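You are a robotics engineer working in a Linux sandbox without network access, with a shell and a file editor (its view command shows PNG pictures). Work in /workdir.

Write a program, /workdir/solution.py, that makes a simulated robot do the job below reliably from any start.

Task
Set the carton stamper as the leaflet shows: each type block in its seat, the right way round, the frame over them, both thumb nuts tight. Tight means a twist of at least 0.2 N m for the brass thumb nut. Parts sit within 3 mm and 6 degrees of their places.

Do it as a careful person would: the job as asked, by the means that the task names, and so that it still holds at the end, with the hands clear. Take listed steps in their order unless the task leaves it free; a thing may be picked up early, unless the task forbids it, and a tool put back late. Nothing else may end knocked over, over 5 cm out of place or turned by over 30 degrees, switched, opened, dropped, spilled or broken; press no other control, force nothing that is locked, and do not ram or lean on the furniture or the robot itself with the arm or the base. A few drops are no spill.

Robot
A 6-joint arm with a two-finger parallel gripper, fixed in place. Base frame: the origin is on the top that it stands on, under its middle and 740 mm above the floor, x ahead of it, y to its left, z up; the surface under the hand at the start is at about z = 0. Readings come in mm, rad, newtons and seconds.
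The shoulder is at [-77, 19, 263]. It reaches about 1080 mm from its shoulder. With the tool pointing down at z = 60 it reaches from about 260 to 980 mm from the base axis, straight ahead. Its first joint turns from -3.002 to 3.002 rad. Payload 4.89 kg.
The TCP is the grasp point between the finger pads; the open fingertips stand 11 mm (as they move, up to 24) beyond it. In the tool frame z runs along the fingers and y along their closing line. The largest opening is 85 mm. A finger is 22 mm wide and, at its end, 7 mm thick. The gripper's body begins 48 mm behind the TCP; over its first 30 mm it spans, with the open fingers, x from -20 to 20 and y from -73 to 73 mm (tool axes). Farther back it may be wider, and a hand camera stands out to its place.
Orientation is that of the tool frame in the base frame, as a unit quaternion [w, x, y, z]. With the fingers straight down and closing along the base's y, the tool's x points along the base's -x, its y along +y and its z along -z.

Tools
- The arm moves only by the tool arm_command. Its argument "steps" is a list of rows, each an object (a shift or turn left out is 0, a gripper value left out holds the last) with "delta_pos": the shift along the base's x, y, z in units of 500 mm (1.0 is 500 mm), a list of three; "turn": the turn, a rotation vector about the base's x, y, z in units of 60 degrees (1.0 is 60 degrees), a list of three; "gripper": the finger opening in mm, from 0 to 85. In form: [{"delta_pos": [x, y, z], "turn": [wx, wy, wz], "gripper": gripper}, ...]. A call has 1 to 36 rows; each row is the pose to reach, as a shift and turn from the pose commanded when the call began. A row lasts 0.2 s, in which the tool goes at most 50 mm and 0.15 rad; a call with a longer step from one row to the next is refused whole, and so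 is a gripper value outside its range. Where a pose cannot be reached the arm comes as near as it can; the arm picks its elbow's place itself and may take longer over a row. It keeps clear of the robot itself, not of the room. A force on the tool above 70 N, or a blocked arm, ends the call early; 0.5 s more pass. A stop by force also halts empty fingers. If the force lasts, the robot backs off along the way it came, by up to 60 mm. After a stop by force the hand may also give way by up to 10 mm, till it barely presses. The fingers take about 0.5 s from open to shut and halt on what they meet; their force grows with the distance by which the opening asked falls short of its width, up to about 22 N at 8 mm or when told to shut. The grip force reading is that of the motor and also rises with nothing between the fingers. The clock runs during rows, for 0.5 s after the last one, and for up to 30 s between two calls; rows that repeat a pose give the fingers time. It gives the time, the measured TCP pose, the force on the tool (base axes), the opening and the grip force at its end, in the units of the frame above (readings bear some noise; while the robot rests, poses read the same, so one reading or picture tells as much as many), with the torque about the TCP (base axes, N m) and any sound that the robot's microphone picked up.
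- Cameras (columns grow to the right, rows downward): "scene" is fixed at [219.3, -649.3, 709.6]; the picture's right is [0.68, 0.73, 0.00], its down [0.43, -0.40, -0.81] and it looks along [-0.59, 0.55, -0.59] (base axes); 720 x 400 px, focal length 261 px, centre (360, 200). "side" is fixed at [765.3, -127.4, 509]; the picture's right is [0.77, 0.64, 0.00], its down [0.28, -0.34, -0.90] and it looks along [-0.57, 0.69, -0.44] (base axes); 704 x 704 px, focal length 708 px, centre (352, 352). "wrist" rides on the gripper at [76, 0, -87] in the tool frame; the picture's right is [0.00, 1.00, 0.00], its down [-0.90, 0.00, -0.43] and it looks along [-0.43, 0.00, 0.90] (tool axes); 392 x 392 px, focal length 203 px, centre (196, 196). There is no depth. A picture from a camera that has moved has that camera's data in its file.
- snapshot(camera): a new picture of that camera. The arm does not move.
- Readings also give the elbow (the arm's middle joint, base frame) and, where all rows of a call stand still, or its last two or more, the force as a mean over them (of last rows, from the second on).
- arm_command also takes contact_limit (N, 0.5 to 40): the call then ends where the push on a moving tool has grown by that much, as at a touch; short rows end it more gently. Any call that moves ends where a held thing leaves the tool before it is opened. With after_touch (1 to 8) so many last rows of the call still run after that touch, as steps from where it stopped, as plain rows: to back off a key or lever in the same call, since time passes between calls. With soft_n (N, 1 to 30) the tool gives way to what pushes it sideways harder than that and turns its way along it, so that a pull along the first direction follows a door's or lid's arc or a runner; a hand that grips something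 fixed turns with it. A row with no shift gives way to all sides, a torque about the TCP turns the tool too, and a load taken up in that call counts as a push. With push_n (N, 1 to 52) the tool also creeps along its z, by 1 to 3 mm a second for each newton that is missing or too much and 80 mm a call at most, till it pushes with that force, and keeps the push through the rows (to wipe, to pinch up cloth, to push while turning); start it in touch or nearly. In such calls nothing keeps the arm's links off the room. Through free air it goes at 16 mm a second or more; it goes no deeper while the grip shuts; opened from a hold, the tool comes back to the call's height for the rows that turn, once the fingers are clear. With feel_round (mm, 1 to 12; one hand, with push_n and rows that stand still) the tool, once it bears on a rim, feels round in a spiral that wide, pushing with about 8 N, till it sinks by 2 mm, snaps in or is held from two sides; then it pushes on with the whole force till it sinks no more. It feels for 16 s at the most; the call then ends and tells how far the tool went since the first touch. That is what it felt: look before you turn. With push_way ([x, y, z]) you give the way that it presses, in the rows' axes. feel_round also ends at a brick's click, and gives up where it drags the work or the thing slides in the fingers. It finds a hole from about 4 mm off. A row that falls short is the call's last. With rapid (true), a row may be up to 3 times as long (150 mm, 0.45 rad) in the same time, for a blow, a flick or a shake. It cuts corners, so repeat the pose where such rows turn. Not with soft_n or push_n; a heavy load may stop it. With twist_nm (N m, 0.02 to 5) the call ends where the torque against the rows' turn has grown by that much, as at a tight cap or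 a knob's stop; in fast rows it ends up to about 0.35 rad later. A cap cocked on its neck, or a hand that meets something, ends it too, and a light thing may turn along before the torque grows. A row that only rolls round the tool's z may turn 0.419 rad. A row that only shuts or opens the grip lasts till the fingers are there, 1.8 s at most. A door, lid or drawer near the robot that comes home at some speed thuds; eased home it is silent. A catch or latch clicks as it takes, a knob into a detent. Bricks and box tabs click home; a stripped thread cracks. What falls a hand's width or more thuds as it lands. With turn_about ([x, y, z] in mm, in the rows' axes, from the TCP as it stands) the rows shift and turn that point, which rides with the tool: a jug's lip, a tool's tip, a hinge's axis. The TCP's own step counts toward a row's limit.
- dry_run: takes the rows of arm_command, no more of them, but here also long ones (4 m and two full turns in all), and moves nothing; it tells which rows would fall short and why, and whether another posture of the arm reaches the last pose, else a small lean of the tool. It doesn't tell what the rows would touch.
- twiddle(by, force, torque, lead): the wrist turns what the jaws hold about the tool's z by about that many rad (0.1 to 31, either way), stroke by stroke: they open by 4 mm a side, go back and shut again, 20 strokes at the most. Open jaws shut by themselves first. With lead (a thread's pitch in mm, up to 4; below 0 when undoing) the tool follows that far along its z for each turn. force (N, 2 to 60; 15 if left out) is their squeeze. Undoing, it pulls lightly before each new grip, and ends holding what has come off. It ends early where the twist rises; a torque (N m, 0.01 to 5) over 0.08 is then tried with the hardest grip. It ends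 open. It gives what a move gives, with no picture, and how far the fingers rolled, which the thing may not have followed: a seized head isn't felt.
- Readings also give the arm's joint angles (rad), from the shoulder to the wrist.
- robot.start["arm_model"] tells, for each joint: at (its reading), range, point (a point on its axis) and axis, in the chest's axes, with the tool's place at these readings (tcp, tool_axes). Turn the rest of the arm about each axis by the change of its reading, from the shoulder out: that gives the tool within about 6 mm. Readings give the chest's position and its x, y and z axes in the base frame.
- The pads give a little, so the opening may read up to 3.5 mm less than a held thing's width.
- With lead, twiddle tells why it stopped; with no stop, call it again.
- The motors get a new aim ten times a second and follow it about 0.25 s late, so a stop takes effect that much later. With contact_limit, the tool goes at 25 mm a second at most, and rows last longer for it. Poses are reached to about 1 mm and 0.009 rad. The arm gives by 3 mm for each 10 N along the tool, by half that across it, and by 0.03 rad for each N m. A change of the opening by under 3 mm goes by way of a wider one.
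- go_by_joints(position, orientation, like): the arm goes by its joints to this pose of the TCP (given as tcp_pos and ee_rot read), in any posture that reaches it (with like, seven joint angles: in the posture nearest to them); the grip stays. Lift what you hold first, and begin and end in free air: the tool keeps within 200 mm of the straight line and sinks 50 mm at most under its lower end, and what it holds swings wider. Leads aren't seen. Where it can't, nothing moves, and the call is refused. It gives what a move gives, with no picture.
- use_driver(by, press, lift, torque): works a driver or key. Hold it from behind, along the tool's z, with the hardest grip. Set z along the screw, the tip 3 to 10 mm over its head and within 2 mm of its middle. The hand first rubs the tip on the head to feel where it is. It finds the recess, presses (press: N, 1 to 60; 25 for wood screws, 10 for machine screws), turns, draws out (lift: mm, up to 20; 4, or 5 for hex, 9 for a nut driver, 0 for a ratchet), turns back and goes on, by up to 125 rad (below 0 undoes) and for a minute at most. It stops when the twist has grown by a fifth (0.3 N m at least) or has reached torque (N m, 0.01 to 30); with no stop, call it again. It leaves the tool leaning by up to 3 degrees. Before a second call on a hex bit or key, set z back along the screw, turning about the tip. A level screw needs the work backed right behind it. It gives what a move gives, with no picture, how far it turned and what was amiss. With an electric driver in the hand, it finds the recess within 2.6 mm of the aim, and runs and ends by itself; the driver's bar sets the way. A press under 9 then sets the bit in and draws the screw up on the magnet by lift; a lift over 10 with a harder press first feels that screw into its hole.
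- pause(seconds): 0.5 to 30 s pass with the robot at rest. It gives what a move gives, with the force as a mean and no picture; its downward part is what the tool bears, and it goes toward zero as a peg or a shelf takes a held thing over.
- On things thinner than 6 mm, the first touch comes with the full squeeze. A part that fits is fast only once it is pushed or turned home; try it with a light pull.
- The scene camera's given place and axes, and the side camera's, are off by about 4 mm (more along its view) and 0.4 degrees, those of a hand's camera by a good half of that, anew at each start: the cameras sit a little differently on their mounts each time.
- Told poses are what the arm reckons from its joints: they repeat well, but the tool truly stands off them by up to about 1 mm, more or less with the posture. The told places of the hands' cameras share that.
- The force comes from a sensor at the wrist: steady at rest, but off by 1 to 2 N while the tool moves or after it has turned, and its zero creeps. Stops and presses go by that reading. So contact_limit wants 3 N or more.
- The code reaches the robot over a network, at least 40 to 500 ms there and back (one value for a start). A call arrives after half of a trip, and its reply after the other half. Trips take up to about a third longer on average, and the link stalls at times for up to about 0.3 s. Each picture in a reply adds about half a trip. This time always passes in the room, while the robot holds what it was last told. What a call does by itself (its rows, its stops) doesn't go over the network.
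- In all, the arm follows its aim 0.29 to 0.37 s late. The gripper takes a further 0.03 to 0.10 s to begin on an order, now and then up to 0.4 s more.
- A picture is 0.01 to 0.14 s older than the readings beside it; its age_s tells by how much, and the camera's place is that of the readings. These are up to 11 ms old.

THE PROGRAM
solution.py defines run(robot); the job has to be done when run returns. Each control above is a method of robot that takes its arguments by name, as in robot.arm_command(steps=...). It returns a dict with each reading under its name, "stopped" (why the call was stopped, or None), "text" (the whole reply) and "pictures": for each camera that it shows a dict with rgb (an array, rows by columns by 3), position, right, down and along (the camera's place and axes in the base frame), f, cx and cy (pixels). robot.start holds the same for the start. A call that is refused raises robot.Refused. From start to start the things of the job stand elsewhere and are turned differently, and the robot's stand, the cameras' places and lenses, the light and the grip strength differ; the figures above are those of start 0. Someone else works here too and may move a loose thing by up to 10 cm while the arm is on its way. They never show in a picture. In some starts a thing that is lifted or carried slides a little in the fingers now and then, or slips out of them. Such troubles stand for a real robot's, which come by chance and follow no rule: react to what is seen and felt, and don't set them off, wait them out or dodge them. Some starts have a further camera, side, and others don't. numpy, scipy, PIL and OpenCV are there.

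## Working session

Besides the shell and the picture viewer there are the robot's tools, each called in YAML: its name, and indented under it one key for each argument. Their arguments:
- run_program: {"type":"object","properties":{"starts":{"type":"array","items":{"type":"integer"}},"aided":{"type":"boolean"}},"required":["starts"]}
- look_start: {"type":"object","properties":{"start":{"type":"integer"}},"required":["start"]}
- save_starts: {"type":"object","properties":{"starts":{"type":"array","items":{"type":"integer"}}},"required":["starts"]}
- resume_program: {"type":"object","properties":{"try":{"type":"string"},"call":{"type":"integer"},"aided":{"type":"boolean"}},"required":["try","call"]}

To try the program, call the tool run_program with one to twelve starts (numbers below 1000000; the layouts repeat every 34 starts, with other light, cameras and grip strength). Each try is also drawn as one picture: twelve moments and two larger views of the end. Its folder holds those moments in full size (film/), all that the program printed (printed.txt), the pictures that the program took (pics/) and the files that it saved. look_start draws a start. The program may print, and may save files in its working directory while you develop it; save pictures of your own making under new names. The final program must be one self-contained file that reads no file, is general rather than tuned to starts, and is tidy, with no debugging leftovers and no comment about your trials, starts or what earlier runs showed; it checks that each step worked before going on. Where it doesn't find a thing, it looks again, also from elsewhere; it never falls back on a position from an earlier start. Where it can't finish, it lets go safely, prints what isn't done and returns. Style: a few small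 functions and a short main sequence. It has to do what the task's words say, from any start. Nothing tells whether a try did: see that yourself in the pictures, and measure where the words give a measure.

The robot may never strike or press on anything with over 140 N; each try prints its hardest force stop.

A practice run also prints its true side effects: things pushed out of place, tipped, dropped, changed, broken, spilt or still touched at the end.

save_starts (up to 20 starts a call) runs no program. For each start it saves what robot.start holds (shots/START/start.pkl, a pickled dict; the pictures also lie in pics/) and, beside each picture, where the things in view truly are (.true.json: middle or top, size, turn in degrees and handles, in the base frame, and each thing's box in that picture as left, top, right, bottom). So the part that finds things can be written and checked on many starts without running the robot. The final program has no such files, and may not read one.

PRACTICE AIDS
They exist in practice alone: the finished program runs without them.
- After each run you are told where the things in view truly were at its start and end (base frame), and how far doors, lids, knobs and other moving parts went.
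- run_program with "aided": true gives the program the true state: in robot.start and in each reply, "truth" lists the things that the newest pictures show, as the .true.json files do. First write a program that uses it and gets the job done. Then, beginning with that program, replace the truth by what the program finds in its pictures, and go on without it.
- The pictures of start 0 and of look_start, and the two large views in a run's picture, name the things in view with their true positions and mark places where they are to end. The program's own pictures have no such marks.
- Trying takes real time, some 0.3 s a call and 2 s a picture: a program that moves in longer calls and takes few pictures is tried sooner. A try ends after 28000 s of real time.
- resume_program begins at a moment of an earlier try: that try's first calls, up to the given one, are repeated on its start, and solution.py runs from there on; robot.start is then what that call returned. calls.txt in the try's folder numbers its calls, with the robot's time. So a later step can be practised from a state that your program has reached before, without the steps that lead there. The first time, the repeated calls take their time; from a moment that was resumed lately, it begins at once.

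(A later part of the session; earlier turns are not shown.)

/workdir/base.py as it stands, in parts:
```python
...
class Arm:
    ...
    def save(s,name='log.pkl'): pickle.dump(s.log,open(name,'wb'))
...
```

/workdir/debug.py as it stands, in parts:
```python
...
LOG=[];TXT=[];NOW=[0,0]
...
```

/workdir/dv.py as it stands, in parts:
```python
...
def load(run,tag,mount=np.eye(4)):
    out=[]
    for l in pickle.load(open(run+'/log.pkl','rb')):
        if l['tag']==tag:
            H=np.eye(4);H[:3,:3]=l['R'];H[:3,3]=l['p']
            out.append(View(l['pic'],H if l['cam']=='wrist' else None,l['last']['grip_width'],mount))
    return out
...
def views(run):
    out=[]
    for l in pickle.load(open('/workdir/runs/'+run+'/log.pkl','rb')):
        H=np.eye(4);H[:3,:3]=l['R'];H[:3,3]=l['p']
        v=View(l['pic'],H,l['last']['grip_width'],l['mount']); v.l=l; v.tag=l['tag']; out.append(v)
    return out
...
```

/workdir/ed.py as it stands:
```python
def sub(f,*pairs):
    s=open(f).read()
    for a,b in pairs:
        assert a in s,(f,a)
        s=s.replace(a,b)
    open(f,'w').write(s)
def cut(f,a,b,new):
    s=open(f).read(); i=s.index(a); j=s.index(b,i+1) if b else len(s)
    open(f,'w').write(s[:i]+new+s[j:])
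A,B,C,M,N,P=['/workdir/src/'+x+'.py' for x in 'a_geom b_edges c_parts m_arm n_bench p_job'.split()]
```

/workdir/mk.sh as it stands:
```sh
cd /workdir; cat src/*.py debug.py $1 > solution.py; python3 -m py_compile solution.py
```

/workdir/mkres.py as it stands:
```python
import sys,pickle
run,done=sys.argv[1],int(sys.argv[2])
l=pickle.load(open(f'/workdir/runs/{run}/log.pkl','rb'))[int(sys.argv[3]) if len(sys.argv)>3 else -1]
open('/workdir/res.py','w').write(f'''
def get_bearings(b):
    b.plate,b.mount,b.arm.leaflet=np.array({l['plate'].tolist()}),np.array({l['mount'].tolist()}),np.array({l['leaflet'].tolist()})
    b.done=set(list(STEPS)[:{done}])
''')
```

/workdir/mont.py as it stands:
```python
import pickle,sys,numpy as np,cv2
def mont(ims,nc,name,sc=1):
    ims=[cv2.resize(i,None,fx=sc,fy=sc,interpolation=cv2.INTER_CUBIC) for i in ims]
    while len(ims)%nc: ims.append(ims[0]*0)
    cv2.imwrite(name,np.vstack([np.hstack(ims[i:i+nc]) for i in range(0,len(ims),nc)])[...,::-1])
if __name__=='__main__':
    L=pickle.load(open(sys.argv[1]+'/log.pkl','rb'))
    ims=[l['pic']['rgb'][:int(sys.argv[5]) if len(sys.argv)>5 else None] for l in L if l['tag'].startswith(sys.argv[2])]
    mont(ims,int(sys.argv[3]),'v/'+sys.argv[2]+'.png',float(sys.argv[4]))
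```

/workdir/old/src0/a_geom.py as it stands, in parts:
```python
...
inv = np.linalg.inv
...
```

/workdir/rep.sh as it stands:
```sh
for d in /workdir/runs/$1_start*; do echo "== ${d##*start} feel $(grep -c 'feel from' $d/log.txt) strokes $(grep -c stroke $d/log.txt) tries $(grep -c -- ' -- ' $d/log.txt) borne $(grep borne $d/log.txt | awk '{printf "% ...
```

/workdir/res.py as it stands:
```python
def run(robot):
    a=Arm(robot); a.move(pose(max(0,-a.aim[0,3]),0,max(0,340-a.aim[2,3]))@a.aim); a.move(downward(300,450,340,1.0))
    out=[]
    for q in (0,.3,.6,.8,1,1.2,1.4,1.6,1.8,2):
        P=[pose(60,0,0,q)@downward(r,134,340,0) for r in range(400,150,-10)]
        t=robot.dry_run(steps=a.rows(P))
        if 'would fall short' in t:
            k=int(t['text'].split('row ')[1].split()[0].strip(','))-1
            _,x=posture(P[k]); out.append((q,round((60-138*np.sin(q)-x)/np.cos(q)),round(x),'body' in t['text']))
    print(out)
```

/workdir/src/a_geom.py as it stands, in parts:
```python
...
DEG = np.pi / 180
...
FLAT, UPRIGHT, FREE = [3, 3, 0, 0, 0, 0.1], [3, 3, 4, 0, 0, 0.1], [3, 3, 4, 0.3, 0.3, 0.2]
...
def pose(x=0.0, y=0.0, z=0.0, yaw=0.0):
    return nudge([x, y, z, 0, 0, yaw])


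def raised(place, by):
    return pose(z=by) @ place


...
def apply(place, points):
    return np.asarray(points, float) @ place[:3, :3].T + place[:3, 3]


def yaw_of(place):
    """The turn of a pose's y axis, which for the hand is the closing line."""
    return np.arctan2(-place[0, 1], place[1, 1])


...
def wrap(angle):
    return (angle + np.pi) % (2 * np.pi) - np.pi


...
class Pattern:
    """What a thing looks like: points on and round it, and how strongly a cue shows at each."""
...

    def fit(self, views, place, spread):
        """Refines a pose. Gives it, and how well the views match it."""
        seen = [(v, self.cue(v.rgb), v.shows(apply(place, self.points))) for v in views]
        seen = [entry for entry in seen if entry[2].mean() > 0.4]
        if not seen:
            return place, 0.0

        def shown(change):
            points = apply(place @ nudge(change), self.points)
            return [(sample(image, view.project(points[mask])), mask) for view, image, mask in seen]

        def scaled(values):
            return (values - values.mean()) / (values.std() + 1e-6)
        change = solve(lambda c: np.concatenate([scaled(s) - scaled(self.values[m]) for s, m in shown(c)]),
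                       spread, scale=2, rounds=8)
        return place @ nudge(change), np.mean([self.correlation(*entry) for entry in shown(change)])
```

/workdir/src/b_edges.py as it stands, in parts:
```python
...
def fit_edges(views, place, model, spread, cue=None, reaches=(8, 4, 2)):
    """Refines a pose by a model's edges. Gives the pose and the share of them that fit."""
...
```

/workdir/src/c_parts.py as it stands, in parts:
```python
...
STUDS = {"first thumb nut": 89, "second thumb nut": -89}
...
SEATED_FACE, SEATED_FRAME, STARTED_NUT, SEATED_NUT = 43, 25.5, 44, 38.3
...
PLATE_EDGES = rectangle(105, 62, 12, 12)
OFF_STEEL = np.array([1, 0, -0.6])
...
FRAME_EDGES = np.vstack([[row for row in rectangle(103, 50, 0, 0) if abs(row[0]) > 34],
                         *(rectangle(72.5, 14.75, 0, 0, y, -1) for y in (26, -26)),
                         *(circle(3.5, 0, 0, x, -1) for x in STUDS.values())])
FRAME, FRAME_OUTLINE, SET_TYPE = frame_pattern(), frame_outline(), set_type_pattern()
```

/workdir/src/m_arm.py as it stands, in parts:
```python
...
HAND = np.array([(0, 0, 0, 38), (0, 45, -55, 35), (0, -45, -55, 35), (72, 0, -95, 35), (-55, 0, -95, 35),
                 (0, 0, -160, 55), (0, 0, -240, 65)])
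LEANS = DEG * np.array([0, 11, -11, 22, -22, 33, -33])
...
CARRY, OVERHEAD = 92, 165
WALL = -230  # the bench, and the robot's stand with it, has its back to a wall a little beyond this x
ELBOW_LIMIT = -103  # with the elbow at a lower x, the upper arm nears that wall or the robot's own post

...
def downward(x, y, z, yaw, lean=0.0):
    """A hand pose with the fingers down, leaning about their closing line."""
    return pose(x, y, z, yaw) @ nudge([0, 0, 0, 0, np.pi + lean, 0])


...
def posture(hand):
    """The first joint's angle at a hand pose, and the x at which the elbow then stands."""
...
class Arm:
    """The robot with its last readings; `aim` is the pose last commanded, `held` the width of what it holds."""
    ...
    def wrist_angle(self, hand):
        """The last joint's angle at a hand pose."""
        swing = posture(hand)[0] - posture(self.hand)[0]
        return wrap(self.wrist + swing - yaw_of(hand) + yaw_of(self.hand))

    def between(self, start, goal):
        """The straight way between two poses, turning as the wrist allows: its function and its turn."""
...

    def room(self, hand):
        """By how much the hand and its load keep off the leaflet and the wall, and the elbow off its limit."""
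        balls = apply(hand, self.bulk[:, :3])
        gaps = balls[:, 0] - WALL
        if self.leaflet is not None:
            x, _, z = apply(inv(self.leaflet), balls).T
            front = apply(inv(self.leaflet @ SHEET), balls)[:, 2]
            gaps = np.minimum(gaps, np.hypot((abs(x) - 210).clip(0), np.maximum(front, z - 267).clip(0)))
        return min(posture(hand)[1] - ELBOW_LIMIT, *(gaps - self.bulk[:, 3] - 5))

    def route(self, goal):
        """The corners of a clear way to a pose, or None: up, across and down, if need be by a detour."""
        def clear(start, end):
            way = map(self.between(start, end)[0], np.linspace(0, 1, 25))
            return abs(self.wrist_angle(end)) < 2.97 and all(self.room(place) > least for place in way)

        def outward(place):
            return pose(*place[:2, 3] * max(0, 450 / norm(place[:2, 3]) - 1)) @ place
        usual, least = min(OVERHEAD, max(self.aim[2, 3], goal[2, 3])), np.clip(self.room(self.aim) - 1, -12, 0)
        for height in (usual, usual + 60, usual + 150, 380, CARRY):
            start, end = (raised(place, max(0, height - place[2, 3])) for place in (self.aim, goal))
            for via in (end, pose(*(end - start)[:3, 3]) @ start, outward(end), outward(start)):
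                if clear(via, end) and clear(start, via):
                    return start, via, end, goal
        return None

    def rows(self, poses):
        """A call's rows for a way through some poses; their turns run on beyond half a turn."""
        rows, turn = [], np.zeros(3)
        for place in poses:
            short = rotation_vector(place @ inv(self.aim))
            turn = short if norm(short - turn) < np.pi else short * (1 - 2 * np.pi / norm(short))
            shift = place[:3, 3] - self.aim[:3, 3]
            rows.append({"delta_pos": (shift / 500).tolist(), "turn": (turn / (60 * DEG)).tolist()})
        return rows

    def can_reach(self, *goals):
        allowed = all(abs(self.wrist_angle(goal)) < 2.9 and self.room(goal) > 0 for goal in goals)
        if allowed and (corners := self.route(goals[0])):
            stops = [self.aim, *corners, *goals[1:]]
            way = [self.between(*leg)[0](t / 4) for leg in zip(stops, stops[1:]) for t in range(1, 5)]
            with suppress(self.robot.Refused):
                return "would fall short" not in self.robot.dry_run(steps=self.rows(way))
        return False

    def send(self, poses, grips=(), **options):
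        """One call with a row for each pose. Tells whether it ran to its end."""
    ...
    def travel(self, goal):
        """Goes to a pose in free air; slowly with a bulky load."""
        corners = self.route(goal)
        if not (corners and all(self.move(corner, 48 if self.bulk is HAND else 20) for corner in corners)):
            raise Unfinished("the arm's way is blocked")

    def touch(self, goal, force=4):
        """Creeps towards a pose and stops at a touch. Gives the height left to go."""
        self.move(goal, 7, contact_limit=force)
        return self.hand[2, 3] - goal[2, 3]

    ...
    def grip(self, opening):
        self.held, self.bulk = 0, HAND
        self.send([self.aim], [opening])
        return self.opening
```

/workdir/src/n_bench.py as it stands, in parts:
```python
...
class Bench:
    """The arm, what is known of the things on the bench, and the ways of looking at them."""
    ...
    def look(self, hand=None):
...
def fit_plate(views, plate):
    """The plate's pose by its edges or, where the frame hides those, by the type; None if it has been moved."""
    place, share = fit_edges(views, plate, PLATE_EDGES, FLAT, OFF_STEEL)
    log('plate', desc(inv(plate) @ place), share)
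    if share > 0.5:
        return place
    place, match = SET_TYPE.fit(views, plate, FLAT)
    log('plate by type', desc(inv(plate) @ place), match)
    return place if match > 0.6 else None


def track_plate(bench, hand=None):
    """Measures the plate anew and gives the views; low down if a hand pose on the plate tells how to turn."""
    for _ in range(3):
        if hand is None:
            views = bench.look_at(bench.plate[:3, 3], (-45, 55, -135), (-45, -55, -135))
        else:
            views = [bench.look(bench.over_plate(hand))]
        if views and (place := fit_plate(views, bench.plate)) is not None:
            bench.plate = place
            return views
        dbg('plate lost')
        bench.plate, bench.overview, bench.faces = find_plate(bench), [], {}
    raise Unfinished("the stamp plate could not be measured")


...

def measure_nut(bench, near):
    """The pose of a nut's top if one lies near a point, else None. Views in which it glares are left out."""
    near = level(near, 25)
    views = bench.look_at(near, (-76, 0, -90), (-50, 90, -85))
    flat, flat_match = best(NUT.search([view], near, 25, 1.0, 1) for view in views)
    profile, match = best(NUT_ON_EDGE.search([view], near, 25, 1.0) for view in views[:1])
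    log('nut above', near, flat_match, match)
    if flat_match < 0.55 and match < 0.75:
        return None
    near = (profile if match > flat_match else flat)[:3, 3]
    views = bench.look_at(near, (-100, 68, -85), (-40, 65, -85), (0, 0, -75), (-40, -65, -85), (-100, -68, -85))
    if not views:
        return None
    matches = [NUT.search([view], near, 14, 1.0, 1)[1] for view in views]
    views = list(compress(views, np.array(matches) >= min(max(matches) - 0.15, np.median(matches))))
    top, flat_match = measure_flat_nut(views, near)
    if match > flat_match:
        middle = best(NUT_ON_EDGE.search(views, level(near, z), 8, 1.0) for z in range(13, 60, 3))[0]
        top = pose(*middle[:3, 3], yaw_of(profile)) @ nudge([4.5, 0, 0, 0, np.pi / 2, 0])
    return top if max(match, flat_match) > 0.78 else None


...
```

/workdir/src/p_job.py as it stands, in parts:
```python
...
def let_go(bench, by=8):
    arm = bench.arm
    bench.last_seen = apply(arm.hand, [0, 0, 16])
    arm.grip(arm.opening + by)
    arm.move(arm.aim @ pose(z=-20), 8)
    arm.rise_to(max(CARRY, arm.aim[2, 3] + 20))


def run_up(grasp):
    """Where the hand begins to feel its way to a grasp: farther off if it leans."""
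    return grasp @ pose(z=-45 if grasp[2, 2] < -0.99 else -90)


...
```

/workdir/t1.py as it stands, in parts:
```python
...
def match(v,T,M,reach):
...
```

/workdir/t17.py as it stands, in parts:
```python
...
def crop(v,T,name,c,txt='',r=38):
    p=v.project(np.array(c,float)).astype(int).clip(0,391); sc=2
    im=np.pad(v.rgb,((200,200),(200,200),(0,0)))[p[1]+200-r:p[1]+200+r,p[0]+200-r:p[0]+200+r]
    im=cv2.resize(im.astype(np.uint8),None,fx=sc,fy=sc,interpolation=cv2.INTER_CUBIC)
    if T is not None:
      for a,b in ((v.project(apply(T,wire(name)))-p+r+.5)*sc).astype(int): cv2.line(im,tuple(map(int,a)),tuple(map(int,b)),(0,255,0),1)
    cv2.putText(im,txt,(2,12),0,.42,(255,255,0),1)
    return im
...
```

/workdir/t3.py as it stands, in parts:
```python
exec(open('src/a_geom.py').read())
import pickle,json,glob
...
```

View /workdir/v/a.png

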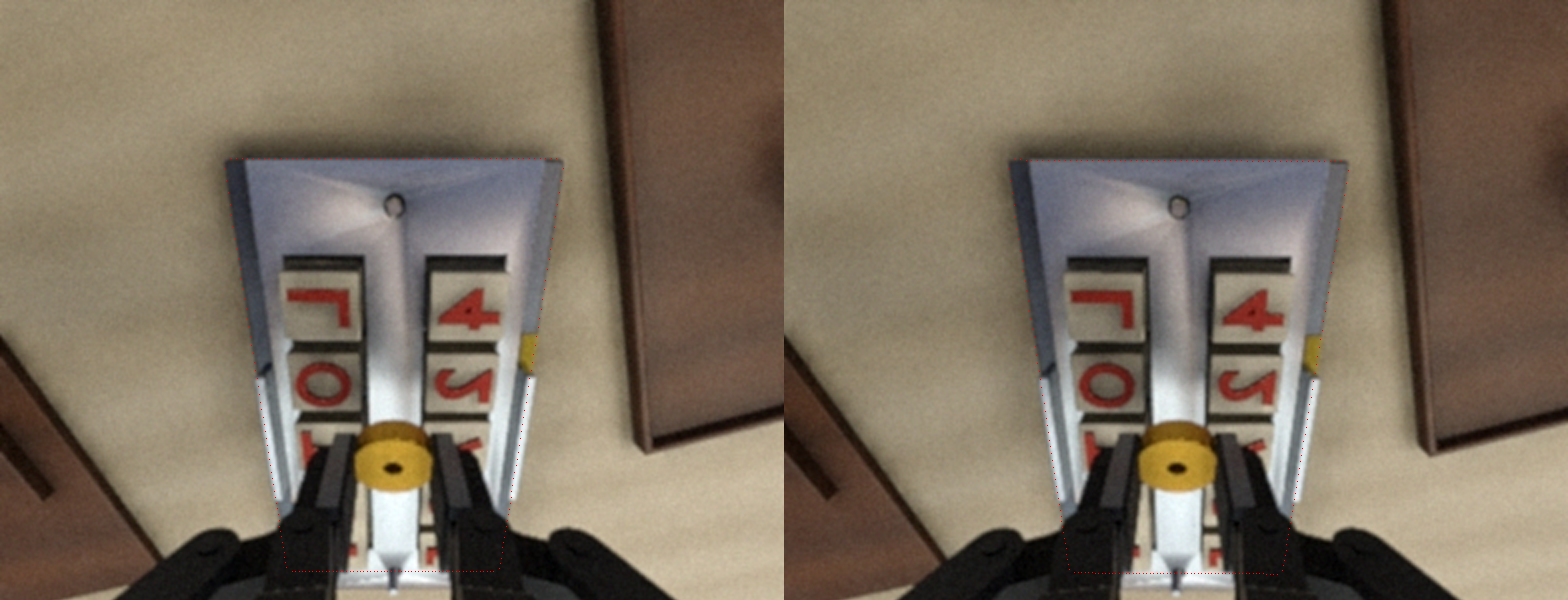

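```bash
cd /workdir && for d in runs/03[489]_start*; do echo -n "${d##*start}: "; sed -n '/-- first thumb nut/,$p' $d/log.txt | grep -E 'inserted|feel from' | sed 's/.*\(inserted\|feel from\) \(\[.*\]\).*/\1\2/' | tr -s ' ' | tr '\n' ' '; echo; done
cat > t29.py <<'E'
from dv import *
import os
src=open('src/a_geom.py').read().replace('mean() > 0.4','mean() > 0.25'); ns={}; exec(src,ns); Pattern.fit=ns['Pattern'].fit
R=[]
for r in sorted(os.listdir('runs')):
    if r[:3] in('034','038','039'):
        V=views(r); seen=False
        for i,v in enumerate(V):
            seen|=v.tag=='measure_nut'
            if seen and v.tag=='track_plate' and v.hand[2,3]<100:
                p=v.l['plate']; s=89*np.sign(apply(inv(p),v.camera[:3,3])[0])
                a,sa=fit_edges([v],p,PLATE_EDGES,FLAT,OFF_STEEL); b,sb=SET_TYPE.fit([v],p,FLAT); c,sc=fit_edges([v],raised(p,SEATED_FRAME),FRAME_EDGES,FLAT)
                f=lambda T:(apply(inv(p)@T,[s,0,0])-[s,0,0])[:2]*np.sign(s)
                R.append([*f(a),*f(b),*f(c),sa,sb,sc])
R=np.array(R); print(len(R)); print(R.mean(0).round(2),R.std(0).round(2),R.min(0).round(2),sep='\n')
print((R[:,2:4]-R[:,:2]).std(0),(R[:,4:6]-R[:,:2]).std(0),(R[:,4:6]-R[:,2:4]).std(0))
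E
python3 t29.py
```

```text
12: inserted[ 0.3 0.2 -1.2] inserted[-0.1 0.7 -1.3] inserted[-0.3 0.2 -0.5] 
15: inserted[-0.3 0.1 -1.3] inserted[-0.5 0. -0.5] 
18: inserted[-0.1 -0.4 -1. ] 
20: inserted[-0.2 -0. -2.3] inserted[-0.7 -0.1 -1.3] 
23: inserted[-0.2 0.2 -0.2] inserted[-0.1 0.2 -1.2] feel from[ 0. 0.2 -4.1] inserted[-0.3 0.1 -0.5] 
9: inserted[-0.4 -0.1 -1.4] inserted[ 0.1 -0.4 0.9] 
18: inserted[-0.4 -0.1 -0.3] feel from[-0.1 -0.2 -7.5] inserted[-0.5 -1.2 -3.9] 
23: inserted[-0.8 -0.2 -1.3] inserted[-0.3 -0.1 -0.6] 
27: feel from[ 0. -0.5 -4.8] inserted[ 1. -0.3 -0.1] inserted[ 0.3 0. -0.2] 
28: inserted[-1. 0.3 -0.9] inserted[-1.3 0. -0.7] 
29: inserted[ 0.3 0.2 -1. ] inserted[-0.2 0.2 -0.5] 
30: inserted[-0.5 0.1 -0.4] feel from[ 0.6 0.6 -6.4] inserted[-0.9 -0. -0.6] 
0: 
1: feel from[-1. 0.4 -6.7] inserted[-1.8 -0.6 -0.7] inserted[-1.1 0.1 -0.9] 
2: inserted[-0.5 0.2 0.1] inserted[-0. 0.6 -0.4] 
31: feel from[-0.6 -0.6 -6.2] inserted[-1.2 -0.1 -0.7] inserted[ 0.3 -0.1 -0.3] 
32: feel from[ 0.7 0.5 -6.8] inserted[ 0.5 0.2 -1.1] 
33: feel from[-0.7 0.8 -4.6] inserted[-0.8 0.8 -4.6] feel from[-0.3 0.9 -4.6] inserted[-0.1 1. -4.5] inserted[-0.4 0.4 -0.7] 
69
[ 0.19  0.04 -0.27 -0.1   0.02  0.32  0.58  0.95  0.72]
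[0.45 0.37 0.51 0.44 0.51 0.77 0.1  0.01 0.08]
[-0.42 -1.2  -1.59 -1.64 -1.07 -1.5   0.25  0.92  0.52]
[0.4912284  0.37201871] [0.23321285 0.61746672] [0.57201008 0.77300758]
```

```bash
cd /workdir && python3 - <<'E'
from ed import *
sub(A,('''    def fit(self, views, place, spread):
        """Refines a pose. Gives it, and how well the views match it."""''','''    def fit(self, views, place, spread, share=0.4):
        """Refines a pose in the views that show this share of the pattern. Gives it, and how well they match."""'''),("mean() > 0.4]","mean() > share]"))
sub(N,("SET_TYPE.fit(views, plate, FLAT)","SET_TYPE.fit(views, plate, FLAT, 0.2)"))
E
cat > t30.py <<'E'
from dv import *
import os,time,random
if not os.path.exists('poses.pkl'):
    D=[]
    for r in sorted(os.listdir('runs')):
        if r[:3] in('034','038','039'):
            V=views(r); D.append((r,V[-1].l['leaflet'],[v.hand for v in V]))
    pickle.dump(D,open('poses.pkl','wb'))
D=pickle.load(open('poses.pkl','rb'))
rng=np.random.default_rng(0); n=0; bad=[]; t0=time.time()
for r,leaf,H in D:
    a=Arm.__new__(Arm); a.leaflet=leaf; a.bulk=HAND
    def put(h): a.hand=a.aim=h; a.wrist=wrap(posture(h)[0]-yaw_of(h))
    put(H[0])
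    rnd=[downward(rng.uniform(-150,500),rng.uniform(100,800),rng.choice([40,92,165,340]),rng.uniform(-3.2,3.2),rng.choice(LEANS)) for _ in range(300)]
    ok=lambda h:abs(a.wrist_angle(h))<2.9 and a.room(h)>0 and norm(h[:2,3]-[60,0])>200
    H=[h for h in H if ok(h)]; rnd=[h for h in rnd if ok(h)]
    tight=sorted(H+rnd,key=a.room)[:50]
    for k in range(120):
        s,g=(tight[i] for i in rng.integers(0,50,2)); put(s); n+=1
        if a.route(g) is None: bad.append((r,s,g,a.room(s),a.room(g)))
print(n,len(bad),(time.time()-t0)/n)
for r,s,g,x,y in bad[::max(1,len(bad)//8)]: print(r,s[:3,3].round(),round(yaw_of(s)/DEG),round(posture(s)[1]),round(x),'->',g[:3,3].round(),round(yaw_of(g)/DEG),round(posture(g)[1]),round(y))
E
python3 t30.py
```

```text
2160 253 0.017320732165265966
034_start12 [407. 124. 340.] -119 -88 15 -> [-142.  679.  340.] -23 -74 20
034_start18 [194. 197. 340.] 73 -83 20 -> [-104.  690.  165.] -124 -60 40
034_start23 [380. 269. 361.] -53 -75 28 -> [-62. 548. 340.] -152 -81 22
038_start23 [-30. 406. 340.] -144 -56 24 -> [229. 355. 340.] -52 -101 2
038_start28 [ 96. 452. 165.] -93 -78 25 -> [338. 361. 350.] -114 -57 46
038_start30 [-148.  148.  340.] -81 178 2 -> [102. 538.  40.] 26 -16 33
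039_start0 [209. 454. 540.] -18 -66 37 -> [-139.  289.  340.] 173 -98 5
039_start2 [-83. 332. 340.] -165 -74 29 -> [-12. 190.  40.] 62 -19 34
039_start33 [-65. 346. 110.] 100 -77 26 -> [325. 366. 340.] 101 -92 11
```

```bash
cd /workdir && python3 - <<'E'
from ed import *
cut(M,'    def route(self, goal):','    def rows(self',
'''    def route(self, goal):
        """The corners of a clear way to a pose, or None: up, across and down, if need be by a detour."""
        def clear(start, end):
            way = map(self.between(start, end)[0], np.linspace(1, 0, 25))
            return abs(self.wrist_angle(end)) < 2.97 and all(self.room(place) > least for place in way)

        def outward(place):
            return pose(*place[:2, 3] * max(0, 520 / norm(place[:2, 3]) - 1)) @ place
        usual, least = min(OVERHEAD, max(self.aim[2, 3], goal[2, 3])), np.clip(self.room(self.aim) - 1, -12, 0)
        for height in (usual, usual + 60, usual + 150, 380, CARRY):
            start, end = (raised(place, max(0, height - place[2, 3])) for place in (self.aim, goal))
            arc = [outward(self.between(start, end)[0](t)) for t in (0, 0.5, 1)]
            for detour in ([], [pose(*(end - start)[:3, 3]) @ start], arc[2:], arc[:1], arc[1:2], arc):
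                corners = [start, *detour, end]
                if all(map(clear, corners, corners[1:])):
                    return corners + [goal]
        return None

''')
E
python3 t30.py
```

```text
2160 104 0.013941413826412626
034_start12 [407. 124. 340.] -119 -88 15 -> [-142.  679.  340.] -23 -74 20
034_start18 [-138.  746.  165.] -51 -71 21 -> [-118.  354.  340.] -107 -51 26
034_start23 [161. 199. 165.] -98 -88 15 -> [ 94. 491. 420.] 0 -76 27
038_start18 [-140.  762.  165.] 19 -87 1 -> [ 11. 334.  92.] -14 -29 2
038_start28 [-53. 242. 340.] 19 -54 49 -> [233. 222. 161.] 52 -68 35
038_start30 [399. 133. 340.] 30 -85 18 -> [-98. 141. 340.] -34 14 18
039_start0 [-125.  281.  340.] -71 -64 30 -> [185. 193.  92.] -37 -82 21
039_start1 [265. 465. 421.] 15 -85 18 -> [-69. 184. 340.] 121 -46 30
```

```bash
cd /workdir && python3 - <<'E'
from ed import *
sub(M,('def room(self, hand):','def room(self, hand, elbow_limit=ELBOW_LIMIT):'),('posture(hand)[1] - ELBOW_LIMIT','posture(hand)[1] - elbow_limit'),('ELBOW_LIMIT = -103','ELBOW_LIMIT = -109'),
('self.room(goal) > 0 for','self.room(goal, ELBOW_LIMIT + 11) > 0 for'))
E
sed -i 's/a.room(h)>0 and norm(h\[:2,3\]-\[60,0\])>200/a.room(h,-98)>0 and norm(h[:2,3]-[60,0])>200 and (h[0,3]>0 or h[2,3]<200)/' t30.py; python3 t30.py
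```

```text
2160 56 0.014940723004164519
034_start15 [-40. 684. 165.] -8 -82 8 -> [ 69. 274.  40.] 180 143 20
034_start20 [103. 213.  40.] -95 168 49 -> [255. 512. 420.] 100 -66 43
034_start23 [161. 199. 165.] -98 -88 21 -> [300. 500. 340.] -173 -55 54
034_start9 [-113.  149.   40.] -68 -97 3 -> [ 61. 368. 165.] 100 -64 45
038_start23 [-111.  746.   92.] 140 -50 36 -> [129. 265.  40.] -40 16 28
038_start29 [156. 276. 159.] 52 -78 31 -> [-115.  753.  165.] -112 -94 6
039_start0 [111. 305. 165.] -16 -88 21 -> [-130.  794.  165.] -56 -90 11
039_start2 [  7. 236. 340.] -21 -53 46 -> [-12. 190.  40.] 62 -19 34
```

```bash
cd /workdir && python3 - <<'E'
from ed import *
sub(M,('''            for detour in ([], [pose(*(end - start)[:3, 3]) @ start], arc[2:], arc[:1], arc[1:2], arc):
''','''            unturned, off_wall = pose(*(end - start)[:3, 3]) @ start, pose(170) @ [start, end]
            for detour in ([], [unturned], arc[2:], arc[:1], arc[1:2], arc, off_wall):
'''))
sub(P,('''    arm = bench.arm
    arm.grip(width + room)
''','''    arm = bench.arm
    if not arm.can_reach(run_up(grasp), grasp):
        bench.last_seen, bench.misses = grasp[:3, 3], bench.misses + 1
        return False
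    arm.grip(width + room)
'''))
E
python3 t30.py
```

```text
2160 29 0.011053630930406075
034_start18 [194. 197. 340.] 73 -83 26 -> [ 17. 591. 165.] 61 -27 25
034_start18 [194. 197. 340.] 73 -83 26 -> [-54. 776.  92.] -138 -69 40
034_start20 [-72. 762. 165.] 159 -44 28 -> [103. 213.  40.] -95 168 49
034_start23 [ 14. 345. 165.] -86 -64 0 -> [161. 199. 165.] -98 -88 21
034_start9 [-113.  149.   40.] -68 -97 3 -> [ 34. 479.  92.] -137 -41 21
034_start9 [-113.  149.   40.] -68 -97 3 -> [-38. 694.  40.] 113 -85 24
038_start30 [ 92. 288.  40.] -175 -28 33 -> [-119.  117.   92.] 102 18 11
039_start2 [-12. 190.  40.] 62 -19 34 -> [ 39. 630.  92.] 33 24 39
039_start2 [-12. 190.  40.] 62 -19 34 -> [ 69. 772. 165.] -37 -62 47
039_start33 [314. 344. 361.] -41 -83 26 -> [-127.  108.  165.] 151 -26 32
```

```bash
cd /workdir && sh mk.sh
```

```text
(no output)
```

run_program:
  starts: [0,32,40,41,42,44]
  aided: true

```text
start 0: the program ran to its end; ended at 1214 s after 862 calls; force stops 0; side effects: none; picture: runs/040_start0/film.png
truly, at the start (base frame, mm): steel stamp plate middle [235.0, 474.0, 19.0], turned 162.0 degrees; arrows block middle [124.0, 736.0, 21.0], turned 90.0 degrees; letter t block middle [256.0, 664.0, 21.0], turned 90.0 degrees; letter o block middle [198.0, 614.0, 21.0], turned 3.0 degrees; letter l block middle [190.0, 760.0, 21.0], turned 90.0 degrees; figure five block middle [445.0, 610.0, 16.0], turned 66.0 degrees; figure three block middle [190.0, 712.0, 21.0], turned 90.0 degrees; figure seven block middle [422.0, 713.0, 16.0], turned -7.0 degrees; figure two block middle [124.0, 616.0, 21.0], turned 90.0 degrees; figure four block middle [256.0, 712.0, 21.0], turned 90.0 degrees; silver clamping frame middle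 [164.0, 211.0, 27.0], turned 89.0 degrees; brass thumb nut middle [306.0, 205.0, 8.0], turned -60.0 degrees; brass thumb nut middle [351.0, 342.0, 7.0], turned 53.0 degrees; carton stamper leaflet middle [-59.0, 476.0, 133.0], turned 91.0 degrees; figure one block middle [190.0, 664.0, 21.0], turned 90.0 degrees
truly, at the end (base frame, mm): steel stamp plate middle [234.0, 474.0, 19.0], turned 162.0 degrees; arrows block middle [267.0, 435.0, 28.0], turned 162.0 degrees; letter t block middle [227.0, 449.0, 28.0], turned 162.0 degrees; letter o block middle [199.0, 458.0, 28.0], turned -18.0 degrees; letter l block middle [171.0, 466.0, 28.0], turned 162.0 degrees; figure five block middle [297.0, 480.0, 28.0], turned 162.0 degrees; figure three block middle [270.0, 489.0, 28.0], turned 162.0 degrees; figure seven block middle [242.0, 498.0, 28.0], turned 162.0 degrees; figure two block middle [214.0, 507.0, 28.0], turned 162.0 degrees; figure four block middle [187.0, 516.0, 28.0], turned 162.0 degrees; silver clamping frame middle [234.0, 474.0, 30.0], turned 162.0 degrees; brass thumb nut middle [319.0, 446.0, 32.0], turned -109.0 degrees; brass thumb nut middle [149.0, 501.0, 32.0], turned 27.0 degrees; figure one block middle [190.0, 664.0, 21.0], turned 90.0 degrees; wooden type tray middle [190.0, 688.0, 6.0], turned 90.0 degrees; wooden parts board middle [203.0, 209.0, 9.0], turned 89.0 degrees
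The stamper is set.

start 32: the program ran to its end; ended at 1340 s after 1007 calls; force stops 0; side effects: none; picture: runs/040_start32/film.png
truly, at the start (base frame, mm): steel stamp plate middle [329.0, 443.0, 19.0], turned 20.0 degrees; arrows block middle [124.0, 736.0, 21.0], turned 90.0 degrees; letter t block middle [256.0, 664.0, 21.0], turned 90.0 degrees; letter o block middle [201.0, 606.0, 21.0], turned -86.0 degrees; letter l block middle [190.0, 760.0, 21.0], turned 90.0 degrees; figure five block middle [339.0, 596.0, 16.0], turned 51.0 degrees; figure three block middle [190.0, 712.0, 21.0], turned 90.0 degrees; figure seven block middle [434.0, 746.0, 16.0], turned -138.0 degrees; figure two block middle [175.0, 444.0, 16.0], turned 24.0 degrees; figure four block middle [256.0, 712.0, 21.0], turned 90.0 degrees; silver clamping frame middle [169.0, 200.0, 27.0], turned 84.0 degrees; brass thumb nut middle [264.0, 143.0, 15.0], turned -162.0 degrees; brass thumb nut middle [364.0, 310.0, 7.0], turned -143.0 degrees; carton stamper leaflet middle [-86.0, 350.0, 133.0], turned 85.0 degrees; wooden parts board middle [207.0, 196.0, 9.0], turned 84.0 degrees; figure one block middle [190.0, 664.0, 21.0], turned 90.0 degrees
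truly, at the end (base frame, mm): steel stamp plate middle [329.0, 442.0, 19.0], turned 20.0 degrees; arrows block middle [280.0, 452.0, 28.0], turned 20.0 degrees; letter t block middle [320.0, 466.0, 28.0], turned 19.0 degrees; letter o block middle [348.0, 476.0, 28.0], turned 19.0 degrees; letter l block middle [374.0, 486.0, 28.0], turned 20.0 degrees; figure five block middle [284.0, 398.0, 28.0], turned 19.0 degrees; figure three block middle [311.0, 408.0, 28.0], turned 20.0 degrees; figure seven block middle [338.0, 418.0, 28.0], turned 20.0 degrees; figure two block middle [365.0, 428.0, 28.0], turned 20.0 degrees; figure four block middle [392.0, 437.0, 28.0], turned 20.0 degrees; silver clamping frame middle [330.0, 441.0, 30.0], turned 20.0 degrees; brass thumb nut middle [245.0, 412.0, 32.0], turned 152.0 degrees; brass thumb nut middle [413.0, 472.0, 32.0], turned 83.0 degrees; figure one block middle [190.0, 664.0, 21.0], turned 90.0 degrees; wooden type tray middle [190.0, 688.0, 6.0], turned 90.0 degrees; wooden parts board middle [207.0, 196.0, 9.0], turned 84.0 degrees
The stamper is set.

start 40: the program ran to its end; ended at 1420 s after 941 calls; force stops 0; side effects: none; picture: runs/040_start40/film.png
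truly, at the start (base frame, mm): steel stamp plate middle [371.0, 432.0, 19.0], turned -158.0 degrees; arrows block middle [116.0, 750.0, 21.0], turned 90.0 degrees; letter t block middle [248.0, 678.0, 21.0], turned 90.0 degrees; letter o block middle [181.0, 630.0, 21.0], turned 90.0 degrees; letter l block middle [182.0, 774.0, 21.0], turned 90.0 degrees; figure five block middle [400.0, 582.0, 16.0], turned -83.0 degrees; figure three block middle [182.0, 726.0, 21.0], turned 90.0 degrees; figure seven block middle [248.0, 774.0, 21.0], turned 90.0 degrees; figure two block middle [61.0, 465.0, 16.0], turned -124.0 degrees; figure four block middle [248.0, 726.0, 21.0], turned 90.0 degrees; silver clamping frame middle [162.0, 210.0, 27.0], turned 90.0 degrees; brass thumb nut middle [302.0, 159.0, 10.0], turned -10.0 degrees; brass thumb nut middle [292.0, 298.0, 15.0], turned 140.0 degrees; wooden parts board middle [200.0, 210.0, 9.0], turned 90.0 degrees
truly, at the end (base frame, mm): steel stamp plate middle [371.0, 432.0, 19.0], turned -158.0 degrees; arrows block middle [421.0, 424.0, 28.0], turned -158.0 degrees; letter t block middle [380.0, 408.0, 28.0], turned -158.0 degrees; letter o block middle [354.0, 397.0, 28.0], turned -158.0 degrees; letter l block middle [327.0, 386.0, 28.0], turned -158.0 degrees; figure five block middle [415.0, 478.0, 28.0], turned -158.0 degrees; figure three block middle [388.0, 467.0, 28.0], turned -158.0 degrees; figure seven block middle [361.0, 456.0, 28.0], turned -158.0 degrees; figure two block middle [334.0, 445.0, 28.0], turned -158.0 degrees; figure four block middle [308.0, 435.0, 28.0], turned -158.0 degrees; silver clamping frame middle [372.0, 432.0, 30.0], turned 22.0 degrees; brass thumb nut middle [453.0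, 466.0, 32.0], turned 169.0 degrees; brass thumb nut middle [288.0, 399.0, 32.0], turned 120.0 degrees
The stamper is set.

start 41: the program ran to its end; ended at 1610 s after 978 calls; force stops 0; side effects: none; picture: runs/040_start41/film.png
truly, at the start (base frame, mm): steel stamp plate middle [312.0, 448.0, 19.0], turned -175.0 degrees; arrows block middle [107.0, 749.0, 21.0], turned 89.0 degrees; letter t block middle [238.0, 675.0, 21.0], turned 89.0 degrees; letter o block middle [171.0, 628.0, 21.0], turned 89.0 degrees; letter l block middle [173.0, 772.0, 21.0], turned 89.0 degrees; figure five block middle [344.0, 602.0, 16.0], turned 167.0 degrees; figure three block middle [172.0, 724.0, 21.0], turned 89.0 degrees; figure seven block middle [239.0, 771.0, 21.0], turned 89.0 degrees; figure two block middle [109.0, 366.0, 16.0], turned 88.0 degrees; figure four block middle [238.0, 723.0, 21.0], turned 89.0 degrees; silver clamping frame middle [162.0, 210.0, 27.0], turned 90.0 degrees; brass thumb nut middle [384.0, 297.0, 7.0], turned 102.0 degrees; brass thumb nut middle [324.0, 306.0, 7.0], turned -138.0 degrees; figure one block middle [172.0, 676.0, 21.0], turned 89.0 degrees; wooden type tray middle [172.0, 700.0, 6.0], turned 89.0 degrees; wooden parts board middle [200.0, 210.0, 9.0], turned 90.0 degrees
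truly, at the end (base frame, mm): steel stamp plate middle [312.0, 448.0, 19.0], turned -175.0 degrees; arrows block middle [357.0, 425.0, 28.0], turned -175.0 degrees; letter t block middle [314.0, 422.0, 28.0], turned -175.0 degrees; letter o block middle [285.0, 420.0, 28.0], turned -175.0 degrees; letter l block middle [256.0, 418.0, 28.0], turned -176.0 degrees; figure five block middle [367.0, 478.0, 28.0], turned -175.0 degrees; figure three block middle [339.0, 476.0, 28.0], turned -175.0 degrees; figure seven block middle [310.0, 473.0, 28.0], turned -175.0 degrees; figure two block middle [281.0, 471.0, 28.0], turned -176.0 degrees; figure four block middle [252.0, 469.0, 28.0], turned -175.0 degrees; silver clamping frame middle [313.0, 447.0, 30.0], turned 5.0 degrees; brass thumb nut middle [223.0, 440.0, 32.0], turned 97.0 degrees; brass thumb nut middle [400.0, 455.0, 32.0], turned 63.0 degrees
The stamper is set.

start 42: the program ran to its end; ended at 1321 s after 908 calls; force stops 0; side effects: none; picture: runs/040_start42/film.png
truly, at the start (base frame, mm): steel stamp plate middle [160.0, 445.0, 19.0], turned -80.0 degrees; arrows block middle [124.0, 736.0, 21.0], turned 90.0 degrees; letter t block middle [256.0, 664.0, 21.0], turned 90.0 degrees; letter o block middle [237.0, 617.0, 21.0], turned 3.0 degrees; letter l block middle [241.0, 727.0, 21.0], turned -163.0 degrees; figure five block middle [342.0, 505.0, 16.0], turned 171.0 degrees; figure three block middle [190.0, 712.0, 21.0], turned 90.0 degrees; figure seven block middle [342.0, 737.0, 16.0], turned -126.0 degrees; figure two block middle [134.0, 644.0, 21.0], turned 180.0 degrees; figure four block middle [327.0, 679.0, 16.0], turned 72.0 degrees; silver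 clamping frame middle [157.0, 206.0, 27.0], turned 89.0 degrees; brass thumb nut middle [385.0, 166.0, 7.0], turned -77.0 degrees; brass thumb nut middle [379.0, 411.0, 7.0], turned -89.0 degrees; figure one block middle [190.0, 664.0, 21.0], turned 90.0 degrees; wooden type tray middle [190.0, 688.0, 6.0], turned 90.0 degrees; carton stamper leaflet middle [-93.0, 407.0, 133.0], turned 92.0 degrees
truly, at the end (base frame, mm): steel stamp plate middle [160.0, 445.0, 19.0], turned -79.0 degrees; arrows block middle [177.0, 492.0, 28.0], turned -79.0 degrees; letter t block middle [185.0, 449.0, 28.0], turned -79.0 degrees; letter o block middle [190.0, 420.0, 28.0], turned 101.0 degrees; letter l block middle [196.0, 392.0, 28.0], turned -79.0 degrees; figure five block middle [124.0, 496.0, 28.0], turned -79.0 degrees; figure three block middle [129.0, 468.0, 28.0], turned -79.0 degrees; figure seven block middle [134.0, 439.0, 28.0], turned -79.0 degrees; figure two block middle [140.0, 412.0, 28.0], turned -79.0 degrees; figure four block middle [145.0, 383.0, 28.0], turned -79.0 degrees; silver clamping frame middle [160.0, 444.0, 30.0], turned 100.0 degrees; brass thumb nut middle [143.0, 532.0, 32.0], turned -112.0 degrees; brass thumb nut middle [176.0, 357.0, 32.0], turned 10.0 degrees; figure one block middle [190.0, 664.0, 21.0], turned 90.0 degrees; wooden type tray middle [190.0, 688.0, 6.0], turned 90.0 degrees; carton stamper leaflet middle [-93.0, 407.0, 133.0], turned 92.0 degrees
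The stamper is set.

start 44: the program ran to its end; ended at 1170 s after 860 calls; force stops 0; side effects: none; picture: runs/040_start44/film.png
truly, at the start (base frame, mm): steel stamp plate middle [220.0, 450.0, 19.0], turned 90.0 degrees; arrows block middle [111.0, 749.0, 21.0], turned 89.0 degrees; letter t block middle [242.0, 674.0, 21.0], turned 89.0 degrees; letter o block middle [175.0, 627.0, 21.0], turned 89.0 degrees; letter l block middle [178.0, 771.0, 21.0], turned 89.0 degrees; figure five block middle [425.0, 524.0, 16.0], turned 11.0 degrees; figure three block middle [177.0, 723.0, 21.0], turned 89.0 degrees; figure seven block middle [244.0, 770.0, 21.0], turned 89.0 degrees; figure two block middle [103.0, 426.0, 16.0], turned 160.0 degrees; figure four block middle [243.0, 722.0, 21.0], turned 89.0 degrees; silver clamping frame middle [160.0, 219.0, 27.0], turned 88.0 degrees; brass thumb nut middle [345.0, 248.0, 7.0], turned 79.0 degrees; brass thumb nut middle [289.0, 308.0, 15.0], turned 106.0 degrees; figure one block middle [176.0, 675.0, 21.0], turned 89.0 degrees; wooden type tray middle [177.0, 699.0, 6.0], turned 89.0 degrees; carton stamper leaflet middle [-65.0, 389.0, 133.0], turned 95.0 degrees
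truly, at the end (base frame, mm): steel stamp plate middle [220.0, 450.0, 19.0], turned 90.0 degrees; arrows block middle [194.0, 407.0, 28.0], turned 90.0 degrees; letter t block middle [194.0, 450.0, 28.0], turned 90.0 degrees; letter o block middle [194.0, 478.0, 28.0], turned -90.0 degrees; letter l block middle [195.0, 508.0, 28.0], turned 90.0 degrees; figure five block middle [246.0, 392.0, 28.0], turned 90.0 degrees; figure three block middle [246.0, 420.0, 28.0], turned 90.0 degrees; figure seven block middle [246.0, 450.0, 28.0], turned 90.0 degrees; figure two block middle [246.0, 479.0, 28.0], turned 90.0 degrees; figure four block middle [246.0, 507.0, 28.0], turned 90.0 degrees; silver clamping frame middle [221.0, 450.0, 30.0], turned 90.0 degrees; brass thumb nut middle [220.0, 539.0, 32.0], turned -178.0 degrees; brass thumb nut middle [220.0, 361.0, 32.0], turned 134.0 degrees; wooden parts board middle [198.0, 218.0, 9.0], turned 88.0 degrees; figure one block middle [176.0, 675.0, 21.0], turned 89.0 degrees; wooden type tray middle [177.0, 699.0, 6.0], turned 89.0 degrees
The stamper is set.
```

```bash
cd /workdir && sh rep.sh 040 110
```

```text
== 0 feel 3 strokes 100 tries 15 borne 0.29 0.25 0.38  left 3.78 
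== 32 feel 0 strokes 98 tries 18 borne 0.37 0.33  left 6.26 
343s v64 !! slipped 7 [385.9 585.7 92.5] y-52.4 p-0.2 r-179.8
511s v91 !! slipped frame [221.3 197.2 109.8] y-95.4 p-11.3 r179.6
1022s v150 !! set aside [410.7 324.4 30.1] y129.4 p-10.9 r179.7 0.00
== 40 feel 2 strokes 102 tries 16 borne 0.35 0.33  left 2.63 
1064s v139 !! set aside [449.2 317.8 29.5] y125.8 p-0.3 r-180.0 40.40
== 41 feel 1 strokes 100 tries 16 borne 0.25 0.31 0.18 0.35  left 5.13 
330s v50 !! block gone 4
== 42 feel 3 strokes 100 tries 16 borne 0.27 0.34  left 5.36 
542s v82 !! slipped frame [210.8 339.1 113. ] y-85.0 p-11.0 r179.7
== 44 feel 4 strokes 98 tries 15 borne 0.32 0.34  left 0.99 
```

```bash
cd /workdir && python3 - <<'E'
from PIL import Image
im=Image.open('shots/0/pics/000_side.png').crop((0,160,340,450)).resize((1020,870),Image.LANCZOS); im.save('v/a.png')
E
tail -3 runs/040_start44/calls.txt; python3 mkres.py 040_start44 12; cat >> res.py <<'E'
def _run(robot):
    b=Bench(robot); get_bearings(b); arm=b.arm
    for name in STUDS:
        seat=pose(STUDS[name],0,SEATED_NUT)
        hand=min((seat@downward(0,0,16,t) for t in (0,np.pi)),key=lambda h:abs(arm.wrist_angle(b.plate@h)))
        arm.grip(31); track_plate(b,hand); g=b.plate@hand
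        def yaw():
            b.look(); return [t['yaw'] for t in LOG[-1]['truth'] if 'nut' in t['name'] and norm(np.array(t['centre'][:2])-g[:2,3])<9]
        arm.travel(raised(g,35)); arm.touch(g); idle=arm.twist; out=[('open',yaw())]
        arm.grip(0)
        for k in range(12):
            arm.send([arm.aim@pose(yaw=0.6*DEG)]); out.append((round(arm.twist-idle,2),yaw()))
            if arm.twist-idle>0.42: break
        t=arm.twist; arm.grip(31); out.append(('borne',round(t-arm.twist,2),yaw())); let_go(b,0); print(out)
E
sh mk.sh res.py
```

```text
858 1166.5 s snapshot
859 1169.3 s arm_command
860 1170.4 s arm_command
```

View /workdir/v/a.png

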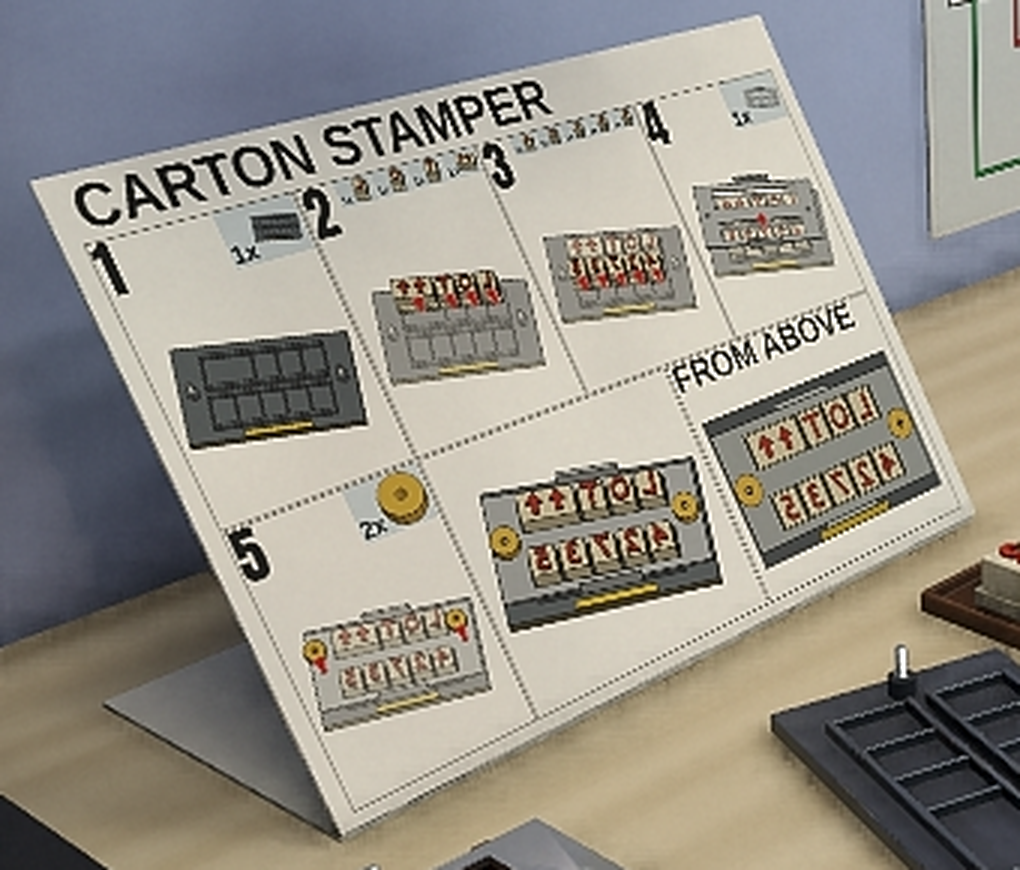

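resume_program:
  try: "040_start44"
  call: 860
  aided: true

```text
start 44: the program ran to its end; ended at 1225 s after 76 calls; force stops 0; side effects: none; picture: runs/041_start44/film.png
truly, at the start (base frame, mm): steel stamp plate middle [220.0, 450.0, 19.0], turned 90.0 degrees; arrows block middle [111.0, 749.0, 21.0], turned 89.0 degrees; letter t block middle [242.0, 674.0, 21.0], turned 89.0 degrees; letter o block middle [175.0, 627.0, 21.0], turned 89.0 degrees; letter l block middle [178.0, 771.0, 21.0], turned 89.0 degrees; figure five block middle [425.0, 524.0, 16.0], turned 11.0 degrees; figure three block middle [177.0, 723.0, 21.0], turned 89.0 degrees; figure seven block middle [244.0, 770.0, 21.0], turned 89.0 degrees; figure two block middle [103.0, 426.0, 16.0], turned 160.0 degrees; figure four block middle [243.0, 722.0, 21.0], turned 89.0 degrees; silver clamping frame middle [160.0, 219.0, 27.0], turned 88.0 degrees; brass thumb nut middle [345.0, 248.0, 7.0], turned 79.0 degrees; brass thumb nut middle [289.0, 308.0, 15.0], turned 106.0 degrees; figure one block middle [176.0, 675.0, 21.0], turned 89.0 degrees; wooden type tray middle [177.0, 699.0, 6.0], turned 89.0 degrees; carton stamper leaflet middle [-65.0, 389.0, 133.0], turned 95.0 degrees
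truly, at the end (base frame, mm): steel stamp plate middle [220.0, 450.0, 19.0], turned 90.0 degrees; arrows block middle [194.0, 407.0, 28.0], turned 90.0 degrees; letter t block middle [194.0, 450.0, 28.0], turned 90.0 degrees; letter o block middle [194.0, 478.0, 28.0], turned -90.0 degrees; letter l block middle [194.0, 508.0, 28.0], turned 90.0 degrees; figure five block middle [246.0, 392.0, 28.0], turned 90.0 degrees; figure three block middle [246.0, 420.0, 28.0], turned 90.0 degrees; figure seven block middle [246.0, 450.0, 28.0], turned 90.0 degrees; figure two block middle [246.0, 479.0, 28.0], turned 90.0 degrees; figure four block middle [246.0, 507.0, 28.0], turned 90.0 degrees; silver clamping frame middle [221.0, 450.0, 30.0], turned 90.0 degrees; brass thumb nut middle [220.0, 539.0, 32.0], turned -178.0 degrees; brass thumb nut middle [220.0, 361.0, 32.0], turned 133.0 degrees; wooden parts board middle [198.0, 218.0, 9.0], turned 88.0 degrees; carton stamper leaflet middle [-65.0, 389.0, 133.0], turned 95.0 degrees; figure one block middle [176.0, 675.0, 21.0], turned 89.0 degrees
[('open', [-178.0]), (0.12, [-178.0]), (0.14, [-178.0]), (0.11, [-178.0]), (0.12, [-178.0]), (0.06, [-178.0]), (0.1, [-178.0]), (0.1, [-178.0]), (0.1, [-178.0]), (0.06, [-178.0]), (0.08, [-178.0]), (0.08, [-178.0]), (0.07, [-178.0]), ('borne', 0.07, [-178.0])]
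[('open', [134.0]), (0.13, [134.0]), (0.16, [134.0]), (0.14, [134.0]), (0.12, [133.0]), (0.15, [133.0]), (0.16, [133.0]), (0.13, [133.0]), (0.14, [133.0]), (0.11, [133.0]), (0.14, [133.0]), (0.1, [133.0]), (0.14, [133.0]), ('borne', 0.13, [133.0])]
```

```bash
cd /workdir && grep -B5 -E 'borne' runs/040_start44/log.txt | cut -c1-80; grep -B7 -E 'borne' runs/040_start41/log.txt | cut -c1-80
```

```text
812s v105   pull 0.28 24.10
813s v105   pull 0.27 24.10
814s v105   pull 0.23 24.10
815s v105   pull 0.28 24.10
816s v105   pull 0.33 24.50
817s v105   borne 0.32
--
1139s v136   pull 0.21 24.10
1140s v136   pull 0.29 24.10
1141s v136   pull 0.20 24.50
1142s v136   pull 0.26 24.50
1143s v136   pull 0.31 24.50
1144s v136   borne 0.34
1054s v111   pull 0.28 24.40
1055s v111   pull 0.24 24.40
1057s v111   pull 0.25 24.80
1058s v111   pull 0.30 24.80
1059s v111   pull 0.20 24.80
1060s v111   pull 0.22 24.80
1061s v111   pull 0.18 25.20
1063s v111   borne 0.25
--
1104s v111   pull -0.12 24.80
1105s v111   pull -0.10 24.40
1106s v111   pull -0.04 24.40
1108s v111   pull 0.06 24.00
1109s v111   pull 0.15 24.00
1110s v111   pull 0.25 24.00
1111s v111   pull 0.32 24.40
1113s v111   borne 0.31
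--
1525s v142   pull 0.20 25.20
1526s v142   pull 0.21 25.60
1527s v142   pull 0.19 25.60
1528s v142   pull 0.16 25.60
1530s v142   pull 0.15 25.60
1531s v142   pull 0.16 25.60
1532s v142   pull 0.16 26.00
1533s v142   borne 0.18
--
1565s v142   pull -0.09 24.40
1566s v142   pull -0.07 24.40
1567s v142   pull 0.05 24.00
1568s v142   pull 0.13 24.00
1569s v142   pull 0.23 24.00
1570s v142   pull 0.26 24.40
1572s v142   pull 0.33 24.40
1573s v142   borne 0.35
```

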